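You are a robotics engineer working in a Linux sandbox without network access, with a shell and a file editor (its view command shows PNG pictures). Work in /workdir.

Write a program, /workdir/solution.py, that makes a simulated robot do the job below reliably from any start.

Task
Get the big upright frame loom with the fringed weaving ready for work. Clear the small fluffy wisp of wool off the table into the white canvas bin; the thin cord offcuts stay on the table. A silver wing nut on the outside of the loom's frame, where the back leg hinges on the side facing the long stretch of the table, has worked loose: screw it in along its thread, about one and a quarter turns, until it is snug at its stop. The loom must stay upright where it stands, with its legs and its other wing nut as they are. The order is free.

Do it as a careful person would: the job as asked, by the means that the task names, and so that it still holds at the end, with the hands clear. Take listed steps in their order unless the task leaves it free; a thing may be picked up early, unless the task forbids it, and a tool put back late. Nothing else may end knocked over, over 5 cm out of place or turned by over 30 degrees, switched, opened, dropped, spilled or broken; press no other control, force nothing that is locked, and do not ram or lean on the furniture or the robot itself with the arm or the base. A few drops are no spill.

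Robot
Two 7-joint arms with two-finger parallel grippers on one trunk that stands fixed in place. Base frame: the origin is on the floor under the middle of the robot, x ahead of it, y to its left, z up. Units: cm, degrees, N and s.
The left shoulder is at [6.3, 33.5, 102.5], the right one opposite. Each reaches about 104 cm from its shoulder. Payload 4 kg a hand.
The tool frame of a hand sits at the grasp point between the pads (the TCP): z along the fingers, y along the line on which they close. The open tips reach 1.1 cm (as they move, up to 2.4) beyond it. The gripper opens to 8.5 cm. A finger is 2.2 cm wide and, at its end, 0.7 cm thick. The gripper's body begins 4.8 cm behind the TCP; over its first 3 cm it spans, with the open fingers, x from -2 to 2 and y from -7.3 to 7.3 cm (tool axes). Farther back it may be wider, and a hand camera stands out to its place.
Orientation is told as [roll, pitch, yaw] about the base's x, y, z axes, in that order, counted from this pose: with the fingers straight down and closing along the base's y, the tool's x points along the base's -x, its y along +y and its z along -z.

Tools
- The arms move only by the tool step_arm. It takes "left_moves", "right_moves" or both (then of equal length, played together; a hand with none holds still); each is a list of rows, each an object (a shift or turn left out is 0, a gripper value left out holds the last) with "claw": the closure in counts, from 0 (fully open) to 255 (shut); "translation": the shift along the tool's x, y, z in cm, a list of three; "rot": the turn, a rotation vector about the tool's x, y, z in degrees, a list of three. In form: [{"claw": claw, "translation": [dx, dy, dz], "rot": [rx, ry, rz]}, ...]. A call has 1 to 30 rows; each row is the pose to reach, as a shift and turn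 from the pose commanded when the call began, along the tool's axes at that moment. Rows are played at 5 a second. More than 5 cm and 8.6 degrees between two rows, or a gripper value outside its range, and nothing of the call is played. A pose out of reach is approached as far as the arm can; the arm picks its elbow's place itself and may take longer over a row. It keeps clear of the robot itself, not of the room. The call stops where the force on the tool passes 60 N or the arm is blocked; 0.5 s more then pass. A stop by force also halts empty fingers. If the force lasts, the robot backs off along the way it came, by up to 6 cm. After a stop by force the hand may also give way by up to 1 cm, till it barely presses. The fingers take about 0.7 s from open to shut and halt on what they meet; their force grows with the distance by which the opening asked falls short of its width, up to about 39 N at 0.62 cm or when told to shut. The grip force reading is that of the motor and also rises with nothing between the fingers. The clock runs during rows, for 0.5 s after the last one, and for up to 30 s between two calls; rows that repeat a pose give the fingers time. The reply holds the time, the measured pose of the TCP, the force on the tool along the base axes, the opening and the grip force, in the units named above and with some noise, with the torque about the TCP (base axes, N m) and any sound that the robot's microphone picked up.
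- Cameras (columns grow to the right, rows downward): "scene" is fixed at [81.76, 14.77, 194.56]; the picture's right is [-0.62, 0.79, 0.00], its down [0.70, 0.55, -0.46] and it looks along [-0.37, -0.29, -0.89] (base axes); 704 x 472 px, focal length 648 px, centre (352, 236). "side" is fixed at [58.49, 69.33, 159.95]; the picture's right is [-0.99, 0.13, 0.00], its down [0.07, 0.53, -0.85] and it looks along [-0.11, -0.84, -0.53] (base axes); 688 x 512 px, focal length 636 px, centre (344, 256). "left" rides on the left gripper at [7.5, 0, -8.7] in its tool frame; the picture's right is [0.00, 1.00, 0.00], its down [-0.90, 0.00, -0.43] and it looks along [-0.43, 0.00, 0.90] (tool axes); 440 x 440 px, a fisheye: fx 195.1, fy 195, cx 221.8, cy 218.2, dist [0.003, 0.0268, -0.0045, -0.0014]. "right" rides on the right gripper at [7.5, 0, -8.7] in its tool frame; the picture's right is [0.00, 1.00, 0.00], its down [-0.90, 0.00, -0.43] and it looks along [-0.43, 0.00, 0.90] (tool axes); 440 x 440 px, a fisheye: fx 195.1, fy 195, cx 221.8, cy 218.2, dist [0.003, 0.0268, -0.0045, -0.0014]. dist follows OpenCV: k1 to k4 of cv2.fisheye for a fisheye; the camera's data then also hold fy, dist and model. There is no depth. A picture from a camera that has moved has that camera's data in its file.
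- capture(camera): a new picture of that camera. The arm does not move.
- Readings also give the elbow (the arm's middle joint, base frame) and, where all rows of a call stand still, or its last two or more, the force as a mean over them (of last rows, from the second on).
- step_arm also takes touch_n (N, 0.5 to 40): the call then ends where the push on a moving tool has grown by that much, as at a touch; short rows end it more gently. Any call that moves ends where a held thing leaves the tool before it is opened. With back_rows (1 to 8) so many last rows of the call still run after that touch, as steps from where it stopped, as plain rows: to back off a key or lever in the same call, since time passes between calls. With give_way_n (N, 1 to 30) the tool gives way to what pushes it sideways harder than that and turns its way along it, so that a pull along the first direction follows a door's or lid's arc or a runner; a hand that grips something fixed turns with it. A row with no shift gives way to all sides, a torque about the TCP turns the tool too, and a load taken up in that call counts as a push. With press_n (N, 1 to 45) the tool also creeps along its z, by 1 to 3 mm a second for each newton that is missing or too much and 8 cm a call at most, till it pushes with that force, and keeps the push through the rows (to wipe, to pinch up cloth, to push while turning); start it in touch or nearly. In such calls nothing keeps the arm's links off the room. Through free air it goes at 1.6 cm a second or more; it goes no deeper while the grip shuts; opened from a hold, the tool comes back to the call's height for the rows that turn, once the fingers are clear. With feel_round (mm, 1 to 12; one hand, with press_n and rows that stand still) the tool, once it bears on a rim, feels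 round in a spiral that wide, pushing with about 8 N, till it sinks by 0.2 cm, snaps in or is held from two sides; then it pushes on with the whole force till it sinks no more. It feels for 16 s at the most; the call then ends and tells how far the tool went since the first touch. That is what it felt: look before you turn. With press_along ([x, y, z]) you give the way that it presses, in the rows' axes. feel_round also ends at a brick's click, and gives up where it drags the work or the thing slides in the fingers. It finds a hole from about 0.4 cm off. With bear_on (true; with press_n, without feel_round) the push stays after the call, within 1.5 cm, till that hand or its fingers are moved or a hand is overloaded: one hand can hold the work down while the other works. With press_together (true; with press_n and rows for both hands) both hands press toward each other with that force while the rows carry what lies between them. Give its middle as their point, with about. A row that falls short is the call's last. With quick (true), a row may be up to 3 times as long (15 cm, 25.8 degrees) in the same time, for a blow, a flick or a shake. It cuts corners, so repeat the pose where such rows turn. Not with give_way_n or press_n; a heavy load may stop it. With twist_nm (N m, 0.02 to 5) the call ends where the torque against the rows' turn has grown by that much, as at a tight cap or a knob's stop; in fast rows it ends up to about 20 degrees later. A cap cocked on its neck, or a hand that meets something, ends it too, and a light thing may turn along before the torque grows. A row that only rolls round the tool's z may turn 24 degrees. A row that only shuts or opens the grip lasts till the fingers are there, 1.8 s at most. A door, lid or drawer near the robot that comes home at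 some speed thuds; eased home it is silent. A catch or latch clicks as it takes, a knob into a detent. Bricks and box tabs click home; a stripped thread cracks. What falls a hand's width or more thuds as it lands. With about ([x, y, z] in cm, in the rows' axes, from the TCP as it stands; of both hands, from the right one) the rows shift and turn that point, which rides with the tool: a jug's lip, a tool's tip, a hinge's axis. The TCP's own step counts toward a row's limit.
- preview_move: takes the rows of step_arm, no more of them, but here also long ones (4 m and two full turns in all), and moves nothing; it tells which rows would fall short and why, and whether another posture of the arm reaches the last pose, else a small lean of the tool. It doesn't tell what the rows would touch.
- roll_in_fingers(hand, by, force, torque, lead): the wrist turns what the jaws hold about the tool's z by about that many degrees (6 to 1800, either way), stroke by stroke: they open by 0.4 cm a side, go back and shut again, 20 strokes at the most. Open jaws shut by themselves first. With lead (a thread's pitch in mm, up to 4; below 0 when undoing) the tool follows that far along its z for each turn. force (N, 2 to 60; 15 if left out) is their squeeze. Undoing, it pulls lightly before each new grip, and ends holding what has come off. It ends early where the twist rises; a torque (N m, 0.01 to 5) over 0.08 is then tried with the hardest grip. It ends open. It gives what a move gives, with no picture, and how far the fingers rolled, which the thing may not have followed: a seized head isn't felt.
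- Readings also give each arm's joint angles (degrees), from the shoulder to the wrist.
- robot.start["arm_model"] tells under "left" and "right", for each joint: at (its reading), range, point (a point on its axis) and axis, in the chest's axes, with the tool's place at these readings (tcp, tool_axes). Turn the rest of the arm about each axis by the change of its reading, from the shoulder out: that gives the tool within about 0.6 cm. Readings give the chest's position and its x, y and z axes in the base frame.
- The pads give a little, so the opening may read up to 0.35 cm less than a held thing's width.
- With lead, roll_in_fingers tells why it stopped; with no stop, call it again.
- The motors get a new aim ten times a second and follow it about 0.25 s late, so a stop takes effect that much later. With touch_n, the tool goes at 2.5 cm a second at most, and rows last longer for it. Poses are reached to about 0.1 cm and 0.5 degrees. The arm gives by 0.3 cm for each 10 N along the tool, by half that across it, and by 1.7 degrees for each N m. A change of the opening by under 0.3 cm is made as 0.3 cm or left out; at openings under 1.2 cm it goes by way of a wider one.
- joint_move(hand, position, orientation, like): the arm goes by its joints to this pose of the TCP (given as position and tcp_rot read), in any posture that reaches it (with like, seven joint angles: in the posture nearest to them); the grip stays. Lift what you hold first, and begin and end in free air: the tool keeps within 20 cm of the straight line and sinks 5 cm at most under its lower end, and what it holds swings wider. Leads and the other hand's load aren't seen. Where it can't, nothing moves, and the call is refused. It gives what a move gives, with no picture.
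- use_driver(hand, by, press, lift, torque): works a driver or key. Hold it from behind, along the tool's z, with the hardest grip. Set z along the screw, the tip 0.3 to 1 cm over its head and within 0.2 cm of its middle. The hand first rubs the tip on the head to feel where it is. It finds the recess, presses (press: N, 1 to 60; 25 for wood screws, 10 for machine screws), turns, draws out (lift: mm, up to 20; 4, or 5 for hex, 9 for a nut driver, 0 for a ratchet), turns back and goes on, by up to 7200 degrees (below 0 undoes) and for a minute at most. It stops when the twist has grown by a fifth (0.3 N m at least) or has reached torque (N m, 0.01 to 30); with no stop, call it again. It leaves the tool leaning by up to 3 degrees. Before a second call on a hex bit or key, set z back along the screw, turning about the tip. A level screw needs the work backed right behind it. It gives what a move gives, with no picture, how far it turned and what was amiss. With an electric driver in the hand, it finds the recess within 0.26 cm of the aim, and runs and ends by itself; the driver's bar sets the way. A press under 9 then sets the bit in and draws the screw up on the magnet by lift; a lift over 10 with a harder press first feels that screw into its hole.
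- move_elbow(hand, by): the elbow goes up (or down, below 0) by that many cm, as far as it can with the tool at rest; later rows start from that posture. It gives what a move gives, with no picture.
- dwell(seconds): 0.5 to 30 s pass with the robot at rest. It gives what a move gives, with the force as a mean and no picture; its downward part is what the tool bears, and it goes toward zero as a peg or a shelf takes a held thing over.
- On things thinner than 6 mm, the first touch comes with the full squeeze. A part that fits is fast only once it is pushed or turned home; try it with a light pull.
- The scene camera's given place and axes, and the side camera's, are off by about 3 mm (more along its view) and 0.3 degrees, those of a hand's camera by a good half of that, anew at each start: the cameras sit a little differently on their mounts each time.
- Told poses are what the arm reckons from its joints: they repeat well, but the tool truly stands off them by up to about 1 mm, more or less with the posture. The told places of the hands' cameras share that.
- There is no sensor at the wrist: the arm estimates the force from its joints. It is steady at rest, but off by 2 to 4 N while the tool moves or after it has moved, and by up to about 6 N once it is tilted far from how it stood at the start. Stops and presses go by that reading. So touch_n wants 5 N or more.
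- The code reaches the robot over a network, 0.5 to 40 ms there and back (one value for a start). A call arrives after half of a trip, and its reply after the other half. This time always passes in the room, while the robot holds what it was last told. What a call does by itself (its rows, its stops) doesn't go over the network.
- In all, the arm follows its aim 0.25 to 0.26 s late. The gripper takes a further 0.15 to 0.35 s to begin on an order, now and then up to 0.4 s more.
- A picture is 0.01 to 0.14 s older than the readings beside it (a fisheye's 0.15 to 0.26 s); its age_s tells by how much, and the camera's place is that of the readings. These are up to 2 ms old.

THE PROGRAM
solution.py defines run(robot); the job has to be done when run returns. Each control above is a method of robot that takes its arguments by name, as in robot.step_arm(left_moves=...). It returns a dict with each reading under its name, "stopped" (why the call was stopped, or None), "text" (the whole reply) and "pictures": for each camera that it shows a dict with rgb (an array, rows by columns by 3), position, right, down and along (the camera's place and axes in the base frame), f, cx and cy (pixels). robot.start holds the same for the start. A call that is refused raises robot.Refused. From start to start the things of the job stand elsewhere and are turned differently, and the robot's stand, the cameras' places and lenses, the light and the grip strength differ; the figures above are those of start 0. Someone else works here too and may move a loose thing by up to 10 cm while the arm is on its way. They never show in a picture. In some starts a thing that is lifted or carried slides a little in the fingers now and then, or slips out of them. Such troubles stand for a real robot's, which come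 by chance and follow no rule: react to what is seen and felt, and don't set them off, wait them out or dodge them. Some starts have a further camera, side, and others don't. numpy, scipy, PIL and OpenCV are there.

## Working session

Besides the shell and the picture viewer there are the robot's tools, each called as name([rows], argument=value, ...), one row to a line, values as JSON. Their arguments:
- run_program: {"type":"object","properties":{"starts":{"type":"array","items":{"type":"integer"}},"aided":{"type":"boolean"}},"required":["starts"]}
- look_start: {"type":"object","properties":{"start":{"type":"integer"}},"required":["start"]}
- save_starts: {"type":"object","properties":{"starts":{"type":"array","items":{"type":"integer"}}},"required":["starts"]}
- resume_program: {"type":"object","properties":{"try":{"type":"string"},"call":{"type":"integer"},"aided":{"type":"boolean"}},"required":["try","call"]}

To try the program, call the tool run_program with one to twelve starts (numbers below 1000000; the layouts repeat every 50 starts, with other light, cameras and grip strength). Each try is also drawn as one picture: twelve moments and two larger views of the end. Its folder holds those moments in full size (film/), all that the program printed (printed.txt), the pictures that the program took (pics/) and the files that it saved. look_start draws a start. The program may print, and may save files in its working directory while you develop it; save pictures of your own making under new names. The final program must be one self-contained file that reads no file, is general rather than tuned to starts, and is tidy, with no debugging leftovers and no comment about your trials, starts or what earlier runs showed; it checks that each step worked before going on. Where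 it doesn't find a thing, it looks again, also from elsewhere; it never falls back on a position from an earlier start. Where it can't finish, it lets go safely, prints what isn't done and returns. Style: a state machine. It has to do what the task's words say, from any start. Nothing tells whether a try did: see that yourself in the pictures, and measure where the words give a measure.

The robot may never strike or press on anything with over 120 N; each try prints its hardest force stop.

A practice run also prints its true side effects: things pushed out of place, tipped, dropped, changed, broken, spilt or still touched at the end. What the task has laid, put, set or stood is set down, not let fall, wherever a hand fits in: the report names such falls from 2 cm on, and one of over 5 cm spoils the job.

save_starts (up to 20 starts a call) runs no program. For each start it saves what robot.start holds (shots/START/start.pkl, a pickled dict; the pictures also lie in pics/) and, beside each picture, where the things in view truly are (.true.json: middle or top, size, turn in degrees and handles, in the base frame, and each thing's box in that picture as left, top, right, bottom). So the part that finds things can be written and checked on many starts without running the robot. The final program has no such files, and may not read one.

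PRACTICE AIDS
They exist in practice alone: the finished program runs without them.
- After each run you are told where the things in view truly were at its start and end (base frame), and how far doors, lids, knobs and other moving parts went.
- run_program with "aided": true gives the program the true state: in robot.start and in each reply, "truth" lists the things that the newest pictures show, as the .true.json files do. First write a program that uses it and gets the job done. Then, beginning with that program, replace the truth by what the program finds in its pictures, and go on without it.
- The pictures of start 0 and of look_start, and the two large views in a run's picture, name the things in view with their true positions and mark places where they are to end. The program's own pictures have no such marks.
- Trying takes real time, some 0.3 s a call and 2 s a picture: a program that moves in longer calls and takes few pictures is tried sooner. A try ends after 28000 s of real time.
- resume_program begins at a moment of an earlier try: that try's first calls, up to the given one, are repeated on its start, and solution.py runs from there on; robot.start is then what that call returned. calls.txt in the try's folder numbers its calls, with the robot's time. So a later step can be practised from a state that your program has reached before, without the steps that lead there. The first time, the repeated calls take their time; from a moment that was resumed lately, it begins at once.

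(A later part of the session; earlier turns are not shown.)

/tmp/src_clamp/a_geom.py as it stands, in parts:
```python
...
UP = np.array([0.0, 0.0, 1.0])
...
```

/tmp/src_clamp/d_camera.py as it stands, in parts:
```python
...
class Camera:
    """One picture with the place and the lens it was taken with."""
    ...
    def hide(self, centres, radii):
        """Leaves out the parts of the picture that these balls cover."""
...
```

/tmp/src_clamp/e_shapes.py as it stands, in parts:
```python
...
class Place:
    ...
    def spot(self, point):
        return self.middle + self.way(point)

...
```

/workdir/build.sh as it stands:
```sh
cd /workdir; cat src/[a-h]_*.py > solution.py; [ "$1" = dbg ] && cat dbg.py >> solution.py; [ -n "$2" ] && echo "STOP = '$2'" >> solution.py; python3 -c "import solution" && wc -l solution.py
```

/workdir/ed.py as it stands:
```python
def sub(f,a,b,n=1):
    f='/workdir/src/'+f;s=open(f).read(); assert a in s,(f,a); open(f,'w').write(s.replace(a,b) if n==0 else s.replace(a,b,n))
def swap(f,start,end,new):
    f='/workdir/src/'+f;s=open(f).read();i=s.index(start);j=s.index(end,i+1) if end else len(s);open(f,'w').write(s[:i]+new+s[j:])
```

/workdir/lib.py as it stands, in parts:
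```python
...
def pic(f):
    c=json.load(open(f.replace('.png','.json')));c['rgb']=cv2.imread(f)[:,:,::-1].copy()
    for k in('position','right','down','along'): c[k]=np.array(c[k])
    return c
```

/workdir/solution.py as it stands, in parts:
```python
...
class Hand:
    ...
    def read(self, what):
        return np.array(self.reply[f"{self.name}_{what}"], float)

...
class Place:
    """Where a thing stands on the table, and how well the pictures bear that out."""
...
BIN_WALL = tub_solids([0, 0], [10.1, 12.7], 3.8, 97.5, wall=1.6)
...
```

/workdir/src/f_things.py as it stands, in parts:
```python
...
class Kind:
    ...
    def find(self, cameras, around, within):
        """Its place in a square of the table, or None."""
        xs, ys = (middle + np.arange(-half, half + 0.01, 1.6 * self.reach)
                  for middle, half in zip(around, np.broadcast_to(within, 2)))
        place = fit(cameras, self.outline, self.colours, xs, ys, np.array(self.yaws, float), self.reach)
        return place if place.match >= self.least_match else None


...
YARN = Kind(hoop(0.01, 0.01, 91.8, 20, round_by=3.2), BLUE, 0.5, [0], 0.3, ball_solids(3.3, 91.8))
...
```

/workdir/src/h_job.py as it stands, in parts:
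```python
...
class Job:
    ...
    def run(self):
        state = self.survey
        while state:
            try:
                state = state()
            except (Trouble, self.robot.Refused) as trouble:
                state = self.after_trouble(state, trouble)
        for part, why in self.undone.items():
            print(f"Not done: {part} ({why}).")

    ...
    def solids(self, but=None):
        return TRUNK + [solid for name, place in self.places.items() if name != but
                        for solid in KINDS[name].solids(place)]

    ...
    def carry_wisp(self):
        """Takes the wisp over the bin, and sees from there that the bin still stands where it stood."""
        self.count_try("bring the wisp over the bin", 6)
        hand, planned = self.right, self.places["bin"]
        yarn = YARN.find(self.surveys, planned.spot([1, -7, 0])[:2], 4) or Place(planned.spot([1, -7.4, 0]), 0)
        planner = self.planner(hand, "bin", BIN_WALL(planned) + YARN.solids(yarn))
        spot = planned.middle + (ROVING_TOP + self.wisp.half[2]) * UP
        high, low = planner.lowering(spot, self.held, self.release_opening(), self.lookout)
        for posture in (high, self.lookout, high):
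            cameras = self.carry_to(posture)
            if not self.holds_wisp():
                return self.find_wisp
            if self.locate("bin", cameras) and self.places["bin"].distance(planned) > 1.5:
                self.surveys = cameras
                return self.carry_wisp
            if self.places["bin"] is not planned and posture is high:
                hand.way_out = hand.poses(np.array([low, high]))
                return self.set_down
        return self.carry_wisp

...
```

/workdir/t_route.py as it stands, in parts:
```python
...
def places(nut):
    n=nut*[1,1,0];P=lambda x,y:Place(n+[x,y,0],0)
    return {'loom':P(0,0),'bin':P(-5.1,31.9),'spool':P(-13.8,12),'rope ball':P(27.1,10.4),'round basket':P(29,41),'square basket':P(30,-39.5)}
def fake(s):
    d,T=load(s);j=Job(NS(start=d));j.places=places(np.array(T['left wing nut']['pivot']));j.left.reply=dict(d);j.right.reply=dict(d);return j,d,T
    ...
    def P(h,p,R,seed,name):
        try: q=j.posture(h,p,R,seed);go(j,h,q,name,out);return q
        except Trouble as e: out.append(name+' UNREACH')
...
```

```bash
cd /workdir; bash build.sh; cat > t_y.py <<'E'
from t_route import *
from lib import *
import os
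np.set_printoptions(precision=1)
for d in sorted(glob.glob('runs/05[1236]*'))[int(sys.argv[1])::2]:
    s=int(d.split('start')[1]);j,_,T=fake(s%50);P=sorted(glob.glob(d+'/pics/*.png'))
    L=[p for p in P if 'left' in p][-2:];k=P.index(L[-1]);fx=[p for p in P[k+1:k+3] if 'right' not in p]
    b=j.places['bin'];tr=b.spot([0.9,-7.2,0]);o=d[5:]
    for cams in (L+fx,):
        cs=[Camera(pic(f)) for f in cams]
        y=replace(YARN,least_match=0).find(cs,b.middle[:2],(6,9));o+=' | n%d %s m%.2f'%(len(cs),(y.middle-tr)[:2],y.match)
        for c in cs: c.hide([tr+91.8*UP],[3.6])
        y=replace(YARN,least_match=0).find(cs,b.middle[:2],(6,9));o+=' 2nd %s m%.2f'%((y.middle-tr)[:2],y.match)
    print(o)
E
export OMP_NUM_THREADS=1; python3 t_y.py 0 > /tmp/a & python3 t_y.py 1 > /tmp/b; wait; cat /tmp/a /tmp/b
```

```text
1474 solution.py
051_start102 | n3 [ 0.1 -0.2] m0.57 2nd [3.6 3.3] m0.40
051_start250319 | n3 [ 0.2 -0. ] m0.66 2nd [3.8 4.1] m0.51
051_start777712 | n3 [0.1 0.2] m0.66 2nd [3.6 3.5] m0.56
052_start402225 | n3 [ 0.3 -0.1] m0.57 2nd [3.8 4.1] m0.44
052_start61372 | n3 [-0.1 -0.2] m0.57 2nd [3.7 4. ] m0.46
052_start8122 | n3 [0. 0.] m0.43 2nd [3.4 3.7] m0.47
053_start112 | n3 [-0.1 -0.3] m0.53 2nd [3.4 3.2] m0.45
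053_start128922 | n3 [1.  0.1] m0.47 2nd [3.6 4.3] m0.52
053_start577027 | n3 [0.1 0. ] m0.62 2nd [3.2 4.6] m0.43
056_start19910 | n4 [ 0.1 -0.8] m0.37 2nd [-2.1  5.6] m0.27
056_start45526 | n4 [ 0.1 -0.5] m0.47 2nd [3.3 7.3] m0.26
056_start720023 | n4 [-0.3  0.2] m0.37 2nd [3.6 3. ] m0.30
051_start128922 | n3 [1.  0.1] m0.47 2nd [3.5 4.2] m0.50
051_start343821 | n3 [ 0.1 -0.3] m0.62 2nd [3.8 4.3] m0.47
051_start910205 | n3 [ 0.3 -0.2] m0.45 2nd [3.8 5.6] m0.25
052_start500022 | n3 [-0.1 -0.3] m0.51 2nd [3.7 3.8] m0.39
052_start77783 | n3 [-0.3 -0.3] m0.61 2nd [3.6 3.6] m0.49
052_start90130 | n3 [-0.  -0.1] m0.53 2nd [0.8 9.2] m0.28
053_start1232 | n3 [ 0.2 -0.4] m0.57 2nd [3.4 4.4] m0.42
053_start402225 | n3 [ 0.3 -0. ] m0.55 2nd [4.  2.9] m0.49
053_start77783 | n3 [-0.3 -0.2] m0.66 2nd [3.3 3.4] m0.47
056_start333313 | n4 [-0.1 -0.1] m0.51 2nd [4.2 5.7] m0.26
056_start640006 | n4 [-0.4  0.7] m0.45 2nd [3.1 4.2] m0.28
056_start987628 | n4 [-0.3 -0. ] m0.53 2nd [3.8 5.5] m0.36
```

```bash
cd /workdir; cat > /tmp/e.py <<'E'
from ed import *
sub('h_job.py','''        yarn = YARN.find(self.surveys, planned.spot([1, -7, 0])[:2], 4) or Place(planned.spot([1, -7.4, 0]), 0)
        planner = self.planner(hand, "bin", BIN_WALL(planned) + YARN.solids(yarn))
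''','''        yarn = YARN.find(self.surveys, planned.middle[:2], (6, 9))
        planner = self.planner(hand, "bin", BIN_WALL(planned) + (YARN.solids(yarn) if yarn else []))
''')
E
PYTHONPATH=. python3 /tmp/e.py; bash build.sh; awk 'length>120{print FILENAME": "FNR": "length}' solution.py; python3 -m pyflakes solution.py 2>&1 | head; python3 - <<'E'
import re,ast,collections
s=open('/workdir/solution.py').read();t=ast.parse(s)
names=set()
for n in ast.walk(t):
    if isinstance(n,(ast.FunctionDef,ast.ClassDef)): names.add(n.name)
    if isinstance(n,ast.Name) and isinstance(n.ctx,ast.Store): names.add(n.id)
    if isinstance(n,ast.Attribute) and isinstance(n.ctx,ast.Store): names.add(n.attr)
    if isinstance(n,ast.arg): names.add(n.arg)
print([n for n in sorted(names) if len(re.findall(r'\b'+n+r'\b',s))<2])
for f in ast.walk(t):
    if isinstance(f,ast.FunctionDef):
        loads={n.id for n in ast.walk(f) if isinstance(n,ast.Name) and isinstance(n.ctx,ast.Load)}
        st={n.id for n in ast.walk(f) if isinstance(n,ast.Name) and isinstance(n.ctx,ast.Store)}|{a.arg for a in f.args.args}
        u=st-loads-{'_','self'}
        if u: print(f.name,u)
E
grep -n -i -E "start|trial|run |earlier|debug|print" solution.py | cut -c1-140 | grep -v "start +\|start,\|start)" | head -30
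```

```text
1474 solution.py
python3.13: No module named pyflakes
[]
132:        model = start["arm_model"][hand]
133:        chest, origin = np.array(start["chest axes"]).T, np.array(start["chest position"])
427:        self.reply = robot.start
487:        start = self.joints
945:            print(f"Not done: {part} ({why}).")
998:        names = [name for name in ("scene", "side") if name in self.robot.start["pictures"]]
1016:        pictures = self.robot.start["pictures"]
1381:            position = start - turn[:, 2] * (tip_reach(width) - tip_reach(opening))
```

```bash
cd /workdir; cat > /tmp/e.py <<'E'
from ed import *
sub('h_job.py','except (Trouble, self.robot.Refused) as trouble:','except (Trouble, ValueError, self.robot.Refused) as trouble:')
E
PYTHONPATH=. python3 /tmp/e.py; bash build.sh; tail -5 solution.py; cp solution.py final_v1.py
```

```text
1474 solution.py
            hand.open_to(8.5)


def run(robot):
    Job(robot).run()
```

run_program(starts=[40,41,42,43,44,45,46,47,48,49], aided=false)

```text
start 40: the program ran to its end; ended at 265 s after 192 calls; force stops 0; side effects: none; picture: runs/057_start40/film.png
truly, at the start (base frame, cm): wisp of wool middle [84.4, -21.3, 76.1], turned 34.0 degrees; left wing nut middle [61.4, -18.8, 112.8], turned to 450.0 degrees (shut 0.0, open 450.0); frame loom middle [56.8, -42.5, 102.8], turned -90.0 degrees; chunky yarn ball middle [57.2, 5.2, 91.8], turned -90.0 degrees; cotton fringe cord middle [42.2, -28.1, 80.8]; cotton fringe cord middle [42.3, -29.0, 81.0]
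truly, at the end (base frame, cm): wisp of wool middle [56.6, 12.7, 90.2], turned 114.0 degrees; left wing nut middle [61.5, -18.8, 112.7], turned to -0.0 degrees (shut 0.0, open 450.0); chunky yarn ball middle [57.2, 5.2, 91.8], turned -90.0 degrees; left loom leg middle [69.2, -19.9, 95.0], turned to 48.4 degrees (shut 0.0, open 80.0); coil of white roving middle [56.6, 9.8, 82.5], turned -90.0 degrees; canvas storage bin middle [57.1, 12.8, 86.5], turned -90.0 degrees; bundle of black silk middle [84.7, 17.9, 96.4], turned -110.0 degrees; cotton warp spool middle [47.6, -7.3, 82.5], turned -90.0 degrees; bundle of olive silk middle [93.4, 12.0, 97.6], turned -70.0 degrees; cord offcut middle [64.1, -5.2, 75.4]; bamboo cane middle [48.0, -1.7, 75.6], turned -90.0 degrees; cord offcut middle [66.8, -6.5, 75.3]; cord offcut middle [62.1, -10.5, 75.4]; cord offcut middle [71.8, 0.2, 75.1]; cord offcut middle [58.8, -11.7, 75.4]; cord offcut middle [69.1, -8.6, 75.5]
truly, parts that move: left wing nut turns from 0 (shut) to 450 (open) degrees: 450 at the start, -0.2 to 450 on the way, -0 at the end; left loom leg turns from 0 (shut) to 80 (open) degrees: 48 at the start, 48 to 48.4 on the way, 48.4 at the end; right loom leg turns from 0 (shut) to 80 (open) degrees: 48 at the start, 48 to 48.4 on the way, 48.4 at the end; right wing nut turns from 0 (shut) to 450 (open) degrees: 120 at the start, 120 to 120 on the way, 120 at the end

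start 41: the program ran to its end; ended at 278 s after 194 calls; force stops 0; side effects: none; picture: runs/057_start41/film.png
truly, at the start (base frame, cm): wisp of wool middle [78.4, -21.9, 76.1], turned 12.0 degrees; left wing nut middle [56.4, -18.8, 112.8], turned to 450.0 degrees (shut 0.0, open 450.0); chunky yarn ball middle [52.2, 5.2, 91.8], turned -90.0 degrees; frame loom middle [51.8, -42.5, 102.8], turned -90.0 degrees; left loom leg middle [64.0, -19.8, 95.0], turned to 48.0 degrees (shut 0.0, open 80.0); canvas storage bin middle [52.1, 12.8, 86.5], turned -90.0 degrees; coil of white roving middle [51.6, 9.8, 82.5], turned -90.0 degrees; cotton fringe cord middle [37.2, -28.1, 80.8]; cotton fringe cord middle [37.3, -29.0, 81.0]; cotton fringe cord middle [37.0, -26.3, 80.3]; cotton fringe cord middle [36.8, -24.3, 79.8]; cotton warp spool middle [42.6, -7.2, 82.5], turned -90.0 degrees; cotton fringe cord middle [37.1, -31.1, 80.9]
truly, at the end (base frame, cm): wisp of wool middle [51.7, 12.1, 90.2], turned 115.0 degrees; left wing nut middle [56.6, -18.8, 112.7], turned to -0.0 degrees (shut 0.0, open 450.0); chunky yarn ball middle [52.2, 5.2, 91.8], turned -90.0 degrees; left loom leg middle [64.4, -20.0, 94.9], turned to 48.6 degrees (shut 0.0, open 80.0); coil of white roving middle [51.6, 9.8, 82.5], turned -90.0 degrees; canvas storage bin middle [52.1, 12.8, 86.5], turned -90.0 degrees; bundle of black silk middle [79.6, 17.9, 96.4], turned -110.0 degrees; cotton warp spool middle [42.6, -7.2, 82.5], turned -90.0 degrees; bundle of olive silk middle [88.4, 12.1, 97.6], turned -70.0 degrees; cord offcut middle [59.1, -5.2, 75.4]; bamboo cane middle [43.0, -1.7, 75.6], turned -90.0 degrees; cord offcut middle [61.8, -6.5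, 75.3]; cord offcut middle [66.8, 0.2, 75.1]; cord offcut middle [57.1, -10.4, 75.4]; cord offcut middle [53.8, -11.7, 75.4]; cord offcut middle [64.1, -8.6, 75.5]
truly, parts that move: left wing nut turns from 0 (shut) to 450 (open) degrees: 450 at the start, -0.1 to 450 on the way, -0 at the end; left loom leg turns from 0 (shut) to 80 (open) degrees: 48 at the start, 47.8 to 48.6 on the way, 48.6 at the end; right loom leg turns from 0 (shut) to 80 (open) degrees: 48 at the start, 48 to 48.6 on the way, 48.6 at the end; right wing nut turns from 0 (shut) to 450 (open) degrees: 120 at the start, 120 to 120 on the way, 120 at the end

start 42: the program ran to its end; ended at 276 s after 194 calls; force stops 0; side effects: none; picture: runs/057_start42/film.png
truly, at the start (base frame, cm): wisp of wool middle [70.4, -22.7, 76.1], turned 4.0 degrees; left wing nut middle [51.4, -18.8, 112.8], turned to 450.0 degrees (shut 0.0, open 450.0); chunky yarn ball middle [47.2, 5.2, 91.8], turned -90.0 degrees; frame loom middle [46.8, -42.5, 102.8], turned -90.0 degrees; left loom leg middle [59.0, -19.8, 95.0], turned to 48.0 degrees (shut 0.0, open 80.0); canvas storage bin middle [47.1, 12.8, 86.5], turned -90.0 degrees; coil of white roving middle [46.6, 9.8, 82.5], turned -90.0 degrees; cotton fringe cord middle [32.2, -28.1, 80.8]; cotton fringe cord middle [32.3, -29.0, 81.0]; cotton fringe cord middle [32.0, -26.3, 80.3]; cotton warp spool middle [37.6, -7.2, 82.5], turned -90.0 degrees; cotton fringe cord middle [32.1, -31.1, 80.9]; cotton fringe cord middle [31.8, -24.3, 79.8]
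truly, at the end (base frame, cm): wisp of wool middle [46.7, 12.0, 90.2], turned 129.0 degrees; left wing nut middle [51.4, -18.8, 112.8], turned to -0.0 degrees (shut 0.0, open 450.0); chunky yarn ball middle [47.2, 5.2, 91.8], turned -90.0 degrees; left loom leg middle [59.1, -19.9, 95.0], turned to 48.1 degrees (shut 0.0, open 80.0); coil of white roving middle [46.6, 9.8, 82.5], turned -90.0 degrees; canvas storage bin middle [47.1, 12.8, 86.5], turned -90.0 degrees; bundle of black silk middle [74.6, 17.9, 96.4], turned -110.0 degrees; cotton warp spool middle [37.6, -7.2, 82.5], turned -90.0 degrees; bundle of olive silk middle [83.4, 12.1, 97.6], turned -70.0 degrees; cord offcut middle [54.1, -5.2, 75.4]; bamboo cane middle [38.0, -1.7, 75.6], turned -90.0 degrees; cord offcut middle [56.8, -6.5, 75.3]; cord offcut middle [61.8, 0.2, 75.1]; cord offcut middle [52.1, -10.4, 75.4]; cord offcut middle [59.1, -8.6, 75.5]; cord offcut middle [48.8, -11.7, 75.4]
truly, parts that move: left wing nut turns from 0 (shut) to 450 (open) degrees: 450 at the start, -0.1 to 450 on the way, -0 at the end; left loom leg turns from 0 (shut) to 80 (open) degrees: 48 at the start, 48 to 48.1 on the way, 48.1 at the end; right loom leg turns from 0 (shut) to 80 (open) degrees: 48 at the start, 48 to 48.1 on the way, 48.1 at the end; right wing nut turns from 0 (shut) to 450 (open) degrees: 120 at the start, 120 to 120 on the way, 120 at the end

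start 43: the program ran to its end; ended at 280 s after 194 calls; force stops 0; side effects: none; picture: runs/057_start43/film.png
truly, at the start (base frame, cm): wisp of wool middle [73.6, -11.0, 76.1], turned -106.0 degrees; left wing nut middle [56.4, -23.8, 112.8], turned to 450.0 degrees (shut 0.0, open 450.0); chunky yarn ball middle [52.2, 0.2, 91.8], turned -90.0 degrees; frame loom middle [51.8, -47.5, 102.8], turned -90.0 degrees; left loom leg middle [64.0, -24.9, 95.0], turned to 48.0 degrees (shut 0.0, open 80.0); cotton warp spool middle [42.6, -12.3, 82.5], turned -90.0 degrees; canvas storage bin middle [52.1, 7.8, 86.5], turned -90.0 degrees; coil of white roving middle [51.6, 4.8, 82.5], turned -90.0 degrees
truly, at the end (base frame, cm): wisp of wool middle [51.1, 8.4, 90.2], turned 156.0 degrees; left wing nut middle [56.2, -23.8, 112.7], turned to -0.0 degrees (shut 0.0, open 450.0); chunky yarn ball middle [52.2, 0.2, 91.8], turned -90.0 degrees; left loom leg middle [63.9, -24.9, 95.0], turned to 48.5 degrees (shut 0.0, open 80.0); coil of white roving middle [51.6, 4.8, 82.5], turned -90.0 degrees; canvas storage bin middle [52.1, 7.8, 86.5], turned -90.0 degrees; bundle of black silk middle [79.6, 12.9, 96.4], turned -110.0 degrees; cotton warp spool middle [42.6, -12.3, 82.5], turned -90.0 degrees; bundle of olive silk middle [88.4, 7.0, 97.6], turned -70.0 degrees; cord offcut middle [59.1, -10.2, 75.4]; bamboo cane middle [43.0, -6.7, 75.6], turned -90.0 degrees; cord offcut middle [61.8, -11.5, 75.3]; cord offcut middle [57.1, -15.5, 75.4]; cord offcut middle [66.8, -4.8, 75.1]; cord offcut middle [53.8, -16.7, 75.4]; cord offcut middle [64.1, -13.6, 75.5]
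truly, parts that move: left wing nut turns from 0 (shut) to 450 (open) degrees: 450 at the start, -0.1 to 450 on the way, -0 at the end; left loom leg turns from 0 (shut) to 80 (open) degrees: 48 at the start, 47.8 to 48.6 on the way, 48.5 at the end; right loom leg turns from 0 (shut) to 80 (open) degrees: 48 at the start, 48 to 48.6 on the way, 48.5 at the end; right wing nut turns from 0 (shut) to 450 (open) degrees: 120 at the start, 120 to 120 on the way, 120 at the end

start 44: the program ran to its end; ended at 267 s after 189 calls; force stops 0; side effects: none; picture: runs/057_start44/film.png
truly, at the start (base frame, cm): wisp of wool middle [83.8, -20.7, 76.1], turned 69.0 degrees; left wing nut middle [61.4, -13.8, 112.8], turned to 450.0 degrees (shut 0.0, open 450.0); frame loom middle [56.8, -37.5, 102.8], turned -90.0 degrees; chunky yarn ball middle [57.2, 10.2, 91.8], turned -90.0 degrees; cotton fringe cord middle [42.3, -24.0, 81.0]; cotton fringe cord middle [42.2, -23.1, 80.8]; cotton fringe cord middle [42.0, -21.3, 80.3]; cotton fringe cord middle [42.1, -26.1, 80.9]; cotton fringe cord middle [41.8, -19.3, 79.8]
truly, at the end (base frame, cm): wisp of wool middle [56.8, 18.6, 90.2], turned -128.0 degrees; left wing nut middle [61.4, -13.8, 112.8], turned to -0.0 degrees (shut 0.0, open 450.0); chunky yarn ball middle [57.2, 10.4, 91.8], turned -90.0 degrees; left loom leg middle [69.1, -14.9, 95.0], turned to 48.1 degrees (shut 0.0, open 80.0); coil of white roving middle [56.6, 14.8, 82.5], turned -90.0 degrees; canvas storage bin middle [57.1, 17.8, 86.5], turned -90.0 degrees; bundle of black silk middle [84.7, 22.9, 96.4], turned -110.0 degrees; cotton warp spool middle [47.6, -2.3, 82.5], turned -90.0 degrees; bundle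 of olive silk middle [93.4, 17.0, 97.6], turned -70.0 degrees; cord offcut middle [64.1, -0.2, 75.4]; bamboo cane middle [48.0, 3.3, 75.6], turned -90.0 degrees; cord offcut middle [66.8, -1.5, 75.3]; cord offcut middle [62.1, -5.5, 75.4]; cord offcut middle [71.8, 5.2, 75.1]; cord offcut middle [58.8, -6.7, 75.4]; cord offcut middle [69.1, -3.6, 75.5]
truly, parts that move: left wing nut turns from 0 (shut) to 450 (open) degrees: 450 at the start, -0.1 to 450 on the way, -0 at the end; left loom leg turns from 0 (shut) to 80 (open) degrees: 48 at the start, 48 to 48.1 on the way, 48.1 at the end; right loom leg turns from 0 (shut) to 80 (open) degrees: 48 at the start, 48 to 48.1 on the way, 48.1 at the end; right wing nut turns from 0 (shut) to 450 (open) degrees: 120 at the start, 120 to 120 on the way, 120 at the end

start 45: the program ran to its end; ended at 271 s after 193 calls; force stops 0; side effects: none; picture: runs/057_start45/film.png
truly, at the start (base frame, cm): wisp of wool middle [83.6, -27.4, 76.1], turned -125.0 degrees; left wing nut middle [61.4, -23.8, 112.8], turned to 450.0 degrees (shut 0.0, open 450.0); chunky yarn ball middle [57.2, 0.2, 91.8], turned -90.0 degrees; frame loom middle [56.8, -47.5, 102.8], turned -90.0 degrees; cotton warp spool middle [47.6, -12.3, 82.5], turned -90.0 degrees
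truly, at the end (base frame, cm): wisp of wool middle [55.5, 7.8, 90.2], turned -49.0 degrees; left wing nut middle [61.4, -23.8, 112.7], turned to -0.0 degrees (shut 0.0, open 450.0); chunky yarn ball middle [57.2, 0.2, 91.8], turned -90.0 degrees; left loom leg middle [69.1, -24.9, 94.9], turned to 48.5 degrees (shut 0.0, open 80.0); coil of white roving middle [56.6, 4.8, 82.5], turned -90.0 degrees; canvas storage bin middle [57.1, 7.8, 86.5], turned -90.0 degrees; bundle of black silk middle [84.6, 12.9, 96.4], turned -110.0 degrees; cotton warp spool middle [47.6, -12.3, 82.5], turned -90.0 degrees; bundle of olive silk middle [93.4, 7.0, 97.6], turned -70.0 degrees; cord offcut middle [64.1, -10.2, 75.4]; bamboo cane middle [48.0, -6.7, 75.6], turned -90.0 degrees; cord offcut middle [66.8, -11.5, 75.3]; cord offcut middle [62.1, -15.5, 75.4]; cord offcut middle [71.8, -4.8, 75.1]; cord offcut middle [58.8, -16.7, 75.4]; cord offcut middle [69.1, -13.6, 75.5]
truly, parts that move: left wing nut turns from 0 (shut) to 450 (open) degrees: 450 at the start, -0.1 to 450 on the way, -0 at the end; left loom leg turns from 0 (shut) to 80 (open) degrees: 48 at the start, 47.9 to 48.5 on the way, 48.5 at the end; right loom leg turns from 0 (shut) to 80 (open) degrees: 48 at the start, 47.9 to 48.5 on the way, 48.5 at the end; right wing nut turns from 0 (shut) to 450 (open) degrees: 120 at the start, 120 to 120 on the way, 120 at the end

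start 46: the program ran to its end; ended at 273 s after 193 calls; force stops 0; side effects: none; picture: runs/057_start46/film.png
truly, at the start (base frame, cm): wisp of wool middle [75.0, -25.0, 76.1], turned 154.0 degrees; left wing nut middle [56.4, -18.8, 112.8], turned to 450.0 degrees (shut 0.0, open 450.0); chunky yarn ball middle [52.2, 5.2, 91.8], turned -90.0 degrees; frame loom middle [51.8, -42.5, 102.8], turned -90.0 degrees; left loom leg middle [64.0, -19.9, 95.0], turned to 48.0 degrees (shut 0.0, open 80.0); cotton warp spool middle [42.6, -7.3, 82.5], turned -90.0 degrees; canvas storage bin middle [52.1, 12.8, 86.5], turned -90.0 degrees; coil of white roving middle [51.6, 9.8, 82.5], turned -90.0 degrees; cotton fringe cord middle [37.2, -28.1, 80.8]; cotton fringe cord middle [37.0, -26.3, 80.3]; cotton fringe cord middle [37.3, -29.0, 81.0]; cotton fringe cord middle [36.8, -24.3, 79.8]
truly, at the end (base frame, cm): wisp of wool middle [51.2, 12.2, 90.2], turned -95.0 degrees; left wing nut middle [56.5, -18.7, 112.7], turned to -0.0 degrees (shut 0.0, open 450.0); chunky yarn ball middle [52.3, 5.2, 91.8], turned -90.0 degrees; left loom leg middle [64.2, -19.8, 95.0], turned to 48.4 degrees (shut 0.0, open 80.0); coil of white roving middle [51.6, 9.8, 82.5], turned -90.0 degrees; canvas storage bin middle [52.1, 12.8, 86.5], turned -90.0 degrees; bundle of black silk middle [79.7, 17.9, 96.4], turned -110.0 degrees; cotton warp spool middle [42.6, -7.3, 82.5], turned -90.0 degrees; bundle of olive silk middle [88.4, 12.0, 97.6], turned -70.0 degrees; cord offcut middle [59.1, -5.2, 75.4]; bamboo cane middle [43.0, -1.7, 75.6], turned -90.0 degrees; cord offcut middle [61.8, -6.5, 75.3]; cord offcut middle [57.1, -10.5, 75.4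]; cord offcut middle [66.8, 0.2, 75.1]; cord offcut middle [53.8, -11.7, 75.4]; cord offcut middle [64.1, -8.6, 75.5]
truly, parts that move: left wing nut turns from 0 (shut) to 450 (open) degrees: 450 at the start, -0.1 to 450 on the way, -0 at the end; left loom leg turns from 0 (shut) to 80 (open) degrees: 48 at the start, 48 to 48.5 on the way, 48.4 at the end; right loom leg turns from 0 (shut) to 80 (open) degrees: 48 at the start, 48 to 48.5 on the way, 48.4 at the end; right wing nut turns from 0 (shut) to 450 (open) degrees: 120 at the start, 120 to 120 on the way, 120 at the end

start 47: the program ran to its end; ended at 278 s after 193 calls; force stops 0; side effects: none; picture: runs/057_start47/film.png
truly, at the start (base frame, cm): wisp of wool middle [83.6, -30.1, 76.1], turned 162.0 degrees; left wing nut middle [61.4, -23.8, 112.8], turned to 450.0 degrees (shut 0.0, open 450.0); chunky yarn ball middle [57.2, 0.2, 91.8], turned -90.0 degrees; frame loom middle [56.8, -47.5, 102.8], turned -90.0 degrees
truly, at the end (base frame, cm): wisp of wool middle [56.4, 6.7, 90.2], turned -84.0 degrees; left wing nut middle [61.2, -23.8, 112.8], turned to -0.0 degrees (shut 0.0, open 450.0); chunky yarn ball middle [57.2, -0.3, 91.8], turned -91.0 degrees; left loom leg middle [68.8, -24.8, 95.0], turned to 48.1 degrees (shut 0.0, open 80.0); coil of white roving middle [56.6, 4.8, 82.5], turned -90.0 degrees; canvas storage bin middle [57.1, 7.8, 86.5], turned -90.0 degrees; bundle of black silk middle [84.6, 12.9, 96.4], turned -110.0 degrees; cotton warp spool middle [47.6, -12.3, 82.5], turned -90.0 degrees; bundle of olive silk middle [93.4, 7.0, 97.6], turned -70.0 degrees; cord offcut middle [64.1, -10.2, 75.4]; bamboo cane middle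 [48.0, -6.7, 75.6], turned -90.0 degrees; cord offcut middle [66.8, -11.5, 75.3]; cord offcut middle [62.1, -15.5, 75.4]; cord offcut middle [58.8, -16.7, 75.4]; cord offcut middle [69.1, -13.6, 75.5]; small olive skein middle [91.3, 18.3, 95.8], turned -65.0 degrees
truly, parts that move: left wing nut turns from 0 (shut) to 450 (open) degrees: 450 at the start, -0.1 to 450 on the way, -0 at the end; left loom leg turns from 0 (shut) to 80 (open) degrees: 48 at the start, 47.8 to 48.1 on the way, 48.1 at the end; right loom leg turns from 0 (shut) to 80 (open) degrees: 48 at the start, 47.9 to 48.1 on the way, 48.1 at the end; right wing nut turns from 0 (shut) to 450 (open) degrees: 120 at the start, 120 to 120 on the way, 120 at the end

start 48: the program ran to its end; ended at 283 s after 193 calls; force stops 0; side effects: none; picture: runs/057_start48/film.png
truly, at the start (base frame, cm): wisp of wool middle [73.9, -25.5, 76.1], turned -78.0 degrees; left wing nut middle [56.4, -18.8, 112.8], turned to 450.0 degrees (shut 0.0, open 450.0); chunky yarn ball middle [52.2, 5.2, 91.8], turned -90.0 degrees; frame loom middle [51.8, -42.5, 102.8], turned -90.0 degrees; canvas storage bin middle [52.1, 12.8, 86.5], turned -90.0 degrees; cotton fringe cord middle [37.2, -28.1, 80.8]; cotton fringe cord middle [37.3, -29.0, 81.0]; coil of white roving middle [51.6, 9.8, 82.5], turned -90.0 degrees; cotton fringe cord middle [37.0, -26.3, 80.3]; left loom leg middle [64.0, -19.9, 95.0], turned to 48.0 degrees (shut 0.0, open 80.0); cotton fringe cord middle [37.1, -31.1, 80.9]; cotton fringe cord middle [36.8, -24.3, 79.8]
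truly, at the end (base frame, cm): wisp of wool middle [51.3, 12.2, 90.2], turned 122.0 degrees; left wing nut middle [56.3, -18.8, 112.7], turned to -0.0 degrees (shut 0.0, open 450.0); chunky yarn ball middle [52.2, 5.2, 91.8], turned -90.0 degrees; left loom leg middle [64.0, -19.9, 95.0], turned to 48.4 degrees (shut 0.0, open 80.0); coil of white roving middle [51.6, 9.8, 82.5], turned -90.0 degrees; canvas storage bin middle [52.1, 12.8, 86.5], turned -90.0 degrees; bundle of black silk middle [79.7, 17.9, 96.4], turned -110.0 degrees; cotton warp spool middle [42.6, -7.3, 82.5], turned -90.0 degrees; bundle of olive silk middle [88.4, 12.0, 97.6], turned -70.0 degrees; cord offcut middle [59.1, -5.2, 75.4]; bamboo cane middle [43.0, -1.7, 75.6], turned -90.0 degrees; cord offcut middle [61.8, -6.5, 75.3]; cord offcut middle [57.1, -10.5, 75.4]; cord offcut middle [66.8, 0.2, 75.1]; cord offcut middle [53.8, -11.7, 75.4]; cord offcut middle [64.1, -8.6, 75.5]
truly, parts that move: left wing nut turns from 0 (shut) to 450 (open) degrees: 450 at the start, -0.2 to 450 on the way, -0 at the end; left loom leg turns from 0 (shut) to 80 (open) degrees: 48 at the start, 48 to 48.4 on the way, 48.4 at the end; right loom leg turns from 0 (shut) to 80 (open) degrees: 48 at the start, 48 to 48.4 on the way, 48.4 at the end; right wing nut turns from 0 (shut) to 450 (open) degrees: 120 at the start, 120 to 120 on the way, 120 at the end

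start 49: the program ran to its end; ended at 265 s after 190 calls; force stops 0; side effects: none; picture: runs/057_start49/film.png
truly, at the start (base frame, cm): wisp of wool middle [92.3, -19.3, 76.1], turned 169.0 degrees; left wing nut middle [56.4, -18.8, 112.8], turned to 450.0 degrees (shut 0.0, open 450.0); chunky yarn ball middle [52.2, 5.2, 91.8], turned -90.0 degrees; frame loom middle [51.8, -42.5, 102.8], turned -90.0 degrees; left loom leg middle [64.0, -19.9, 95.0], turned to 48.0 degrees (shut 0.0, open 80.0); canvas storage bin middle [52.1, 12.8, 86.5], turned -90.0 degrees; coil of white roving middle [51.6, 9.8, 82.5], turned -90.0 degrees; cotton fringe cord middle [37.2, -28.1, 80.8]; cotton fringe cord middle [37.3, -29.0, 81.0]; cotton fringe cord middle [37.0, -26.3, 80.3]; cotton warp spool middle [42.6, -7.3, 82.5], turned -90.0 degrees; cotton fringe cord middle [36.8, -24.3, 79.8]; cotton fringe cord middle [37.1, -31.1, 80.9]
truly, at the end (base frame, cm): wisp of wool middle [50.8, 11.9, 90.2], turned -116.0 degrees; left wing nut middle [56.5, -18.8, 112.8], turned to -0.0 degrees (shut 0.0, open 450.0); chunky yarn ball middle [52.2, 5.2, 91.8], turned -90.0 degrees; left loom leg middle [64.1, -19.9, 95.0], turned to 48.0 degrees (shut 0.0, open 80.0); coil of white roving middle [51.6, 9.8, 82.5], turned -90.0 degrees; canvas storage bin middle [52.1, 12.8, 86.5], turned -90.0 degrees; bundle of black silk middle [79.7, 17.9, 96.4], turned -110.0 degrees; cotton warp spool middle [42.6, -7.3, 82.5], turned -90.0 degrees; bundle of olive silk middle [88.4, 12.0, 97.6], turned -70.0 degrees; cord offcut middle [59.1, -5.2, 75.4]; bamboo cane middle [43.0, -1.7, 75.6], turned -90.0 degrees; cord offcut middle [61.8, -6.5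, 75.3]; cord offcut middle [66.8, 0.2, 75.1]; cord offcut middle [57.1, -10.5, 75.4]; cord offcut middle [64.1, -8.6, 75.5]; cord offcut middle [53.8, -11.7, 75.4]
truly, parts that move: left wing nut turns from 0 (shut) to 450 (open) degrees: 450 at the start, -0.1 to 450 on the way, -0 at the end; left loom leg turns from 0 (shut) to 80 (open) degrees: 48 at the start, 47.9 to 48 on the way, 48 at the end; right loom leg turns from 0 (shut) to 80 (open) degrees: 48 at the start, 47.9 to 48 on the way, 48 at the end; right wing nut turns from 0 (shut) to 450 (open) degrees: 120 at the start, 120 to 120 on the way, 120 at the end
```

```bash
cd /workdir; wc -c runs/057*/printed.txt | tail -12; cmp solution.py runs/057_start49/solution.py && echo same; cat > t_end.py <<'E'
import cv2,glob,numpy as np
ims=[]
for d in sorted(glob.glob('runs/057*')):
    im=cv2.imread(d+'/film.png');ims.append(cv2.putText(cv2.resize(im[400:600,960:1280],(320,200)),d[-2:],(270,190),0,.8,(0,255,255),2))
ims+= [ims[0]*0]*2
cv2.imwrite('/tmp/v.png',np.vstack([np.hstack(ims[i:i+4]) for i in range(0,12,4)]))
E
python3 t_end.py; for d in runs/057*; do echo -n "$(basename $d): $(grep -c joint_move $d/calls.txt) "; done
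```

```text
0 runs/057_start40/printed.txt
0 runs/057_start41/printed.txt
0 runs/057_start42/printed.txt
0 runs/057_start43/printed.txt
0 runs/057_start44/printed.txt
0 runs/057_start45/printed.txt
0 runs/057_start46/printed.txt
0 runs/057_start47/printed.txt
0 runs/057_start48/printed.txt
0 runs/057_start49/printed.txt
0 total
same
057_start40: 24 057_start41: 27 057_start42: 29 057_start43: 27 057_start44: 23 057_start45: 24 057_start46: 24 057_start47: 24 057_start48: 26 057_start49: 26 
```

View /tmp/v.png

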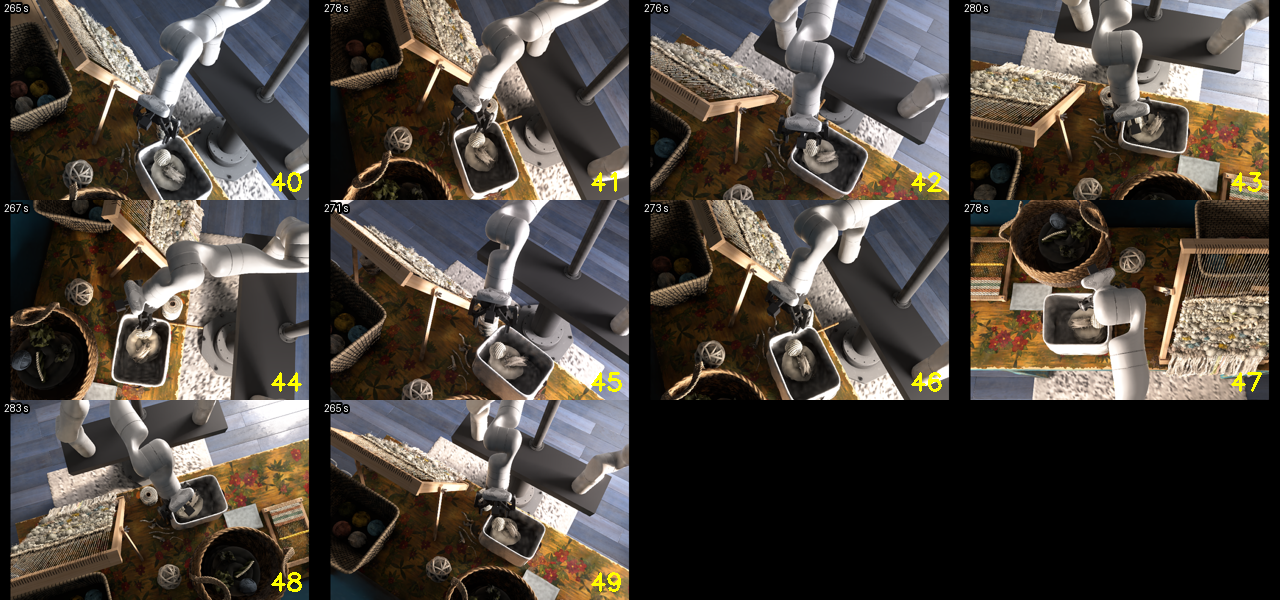

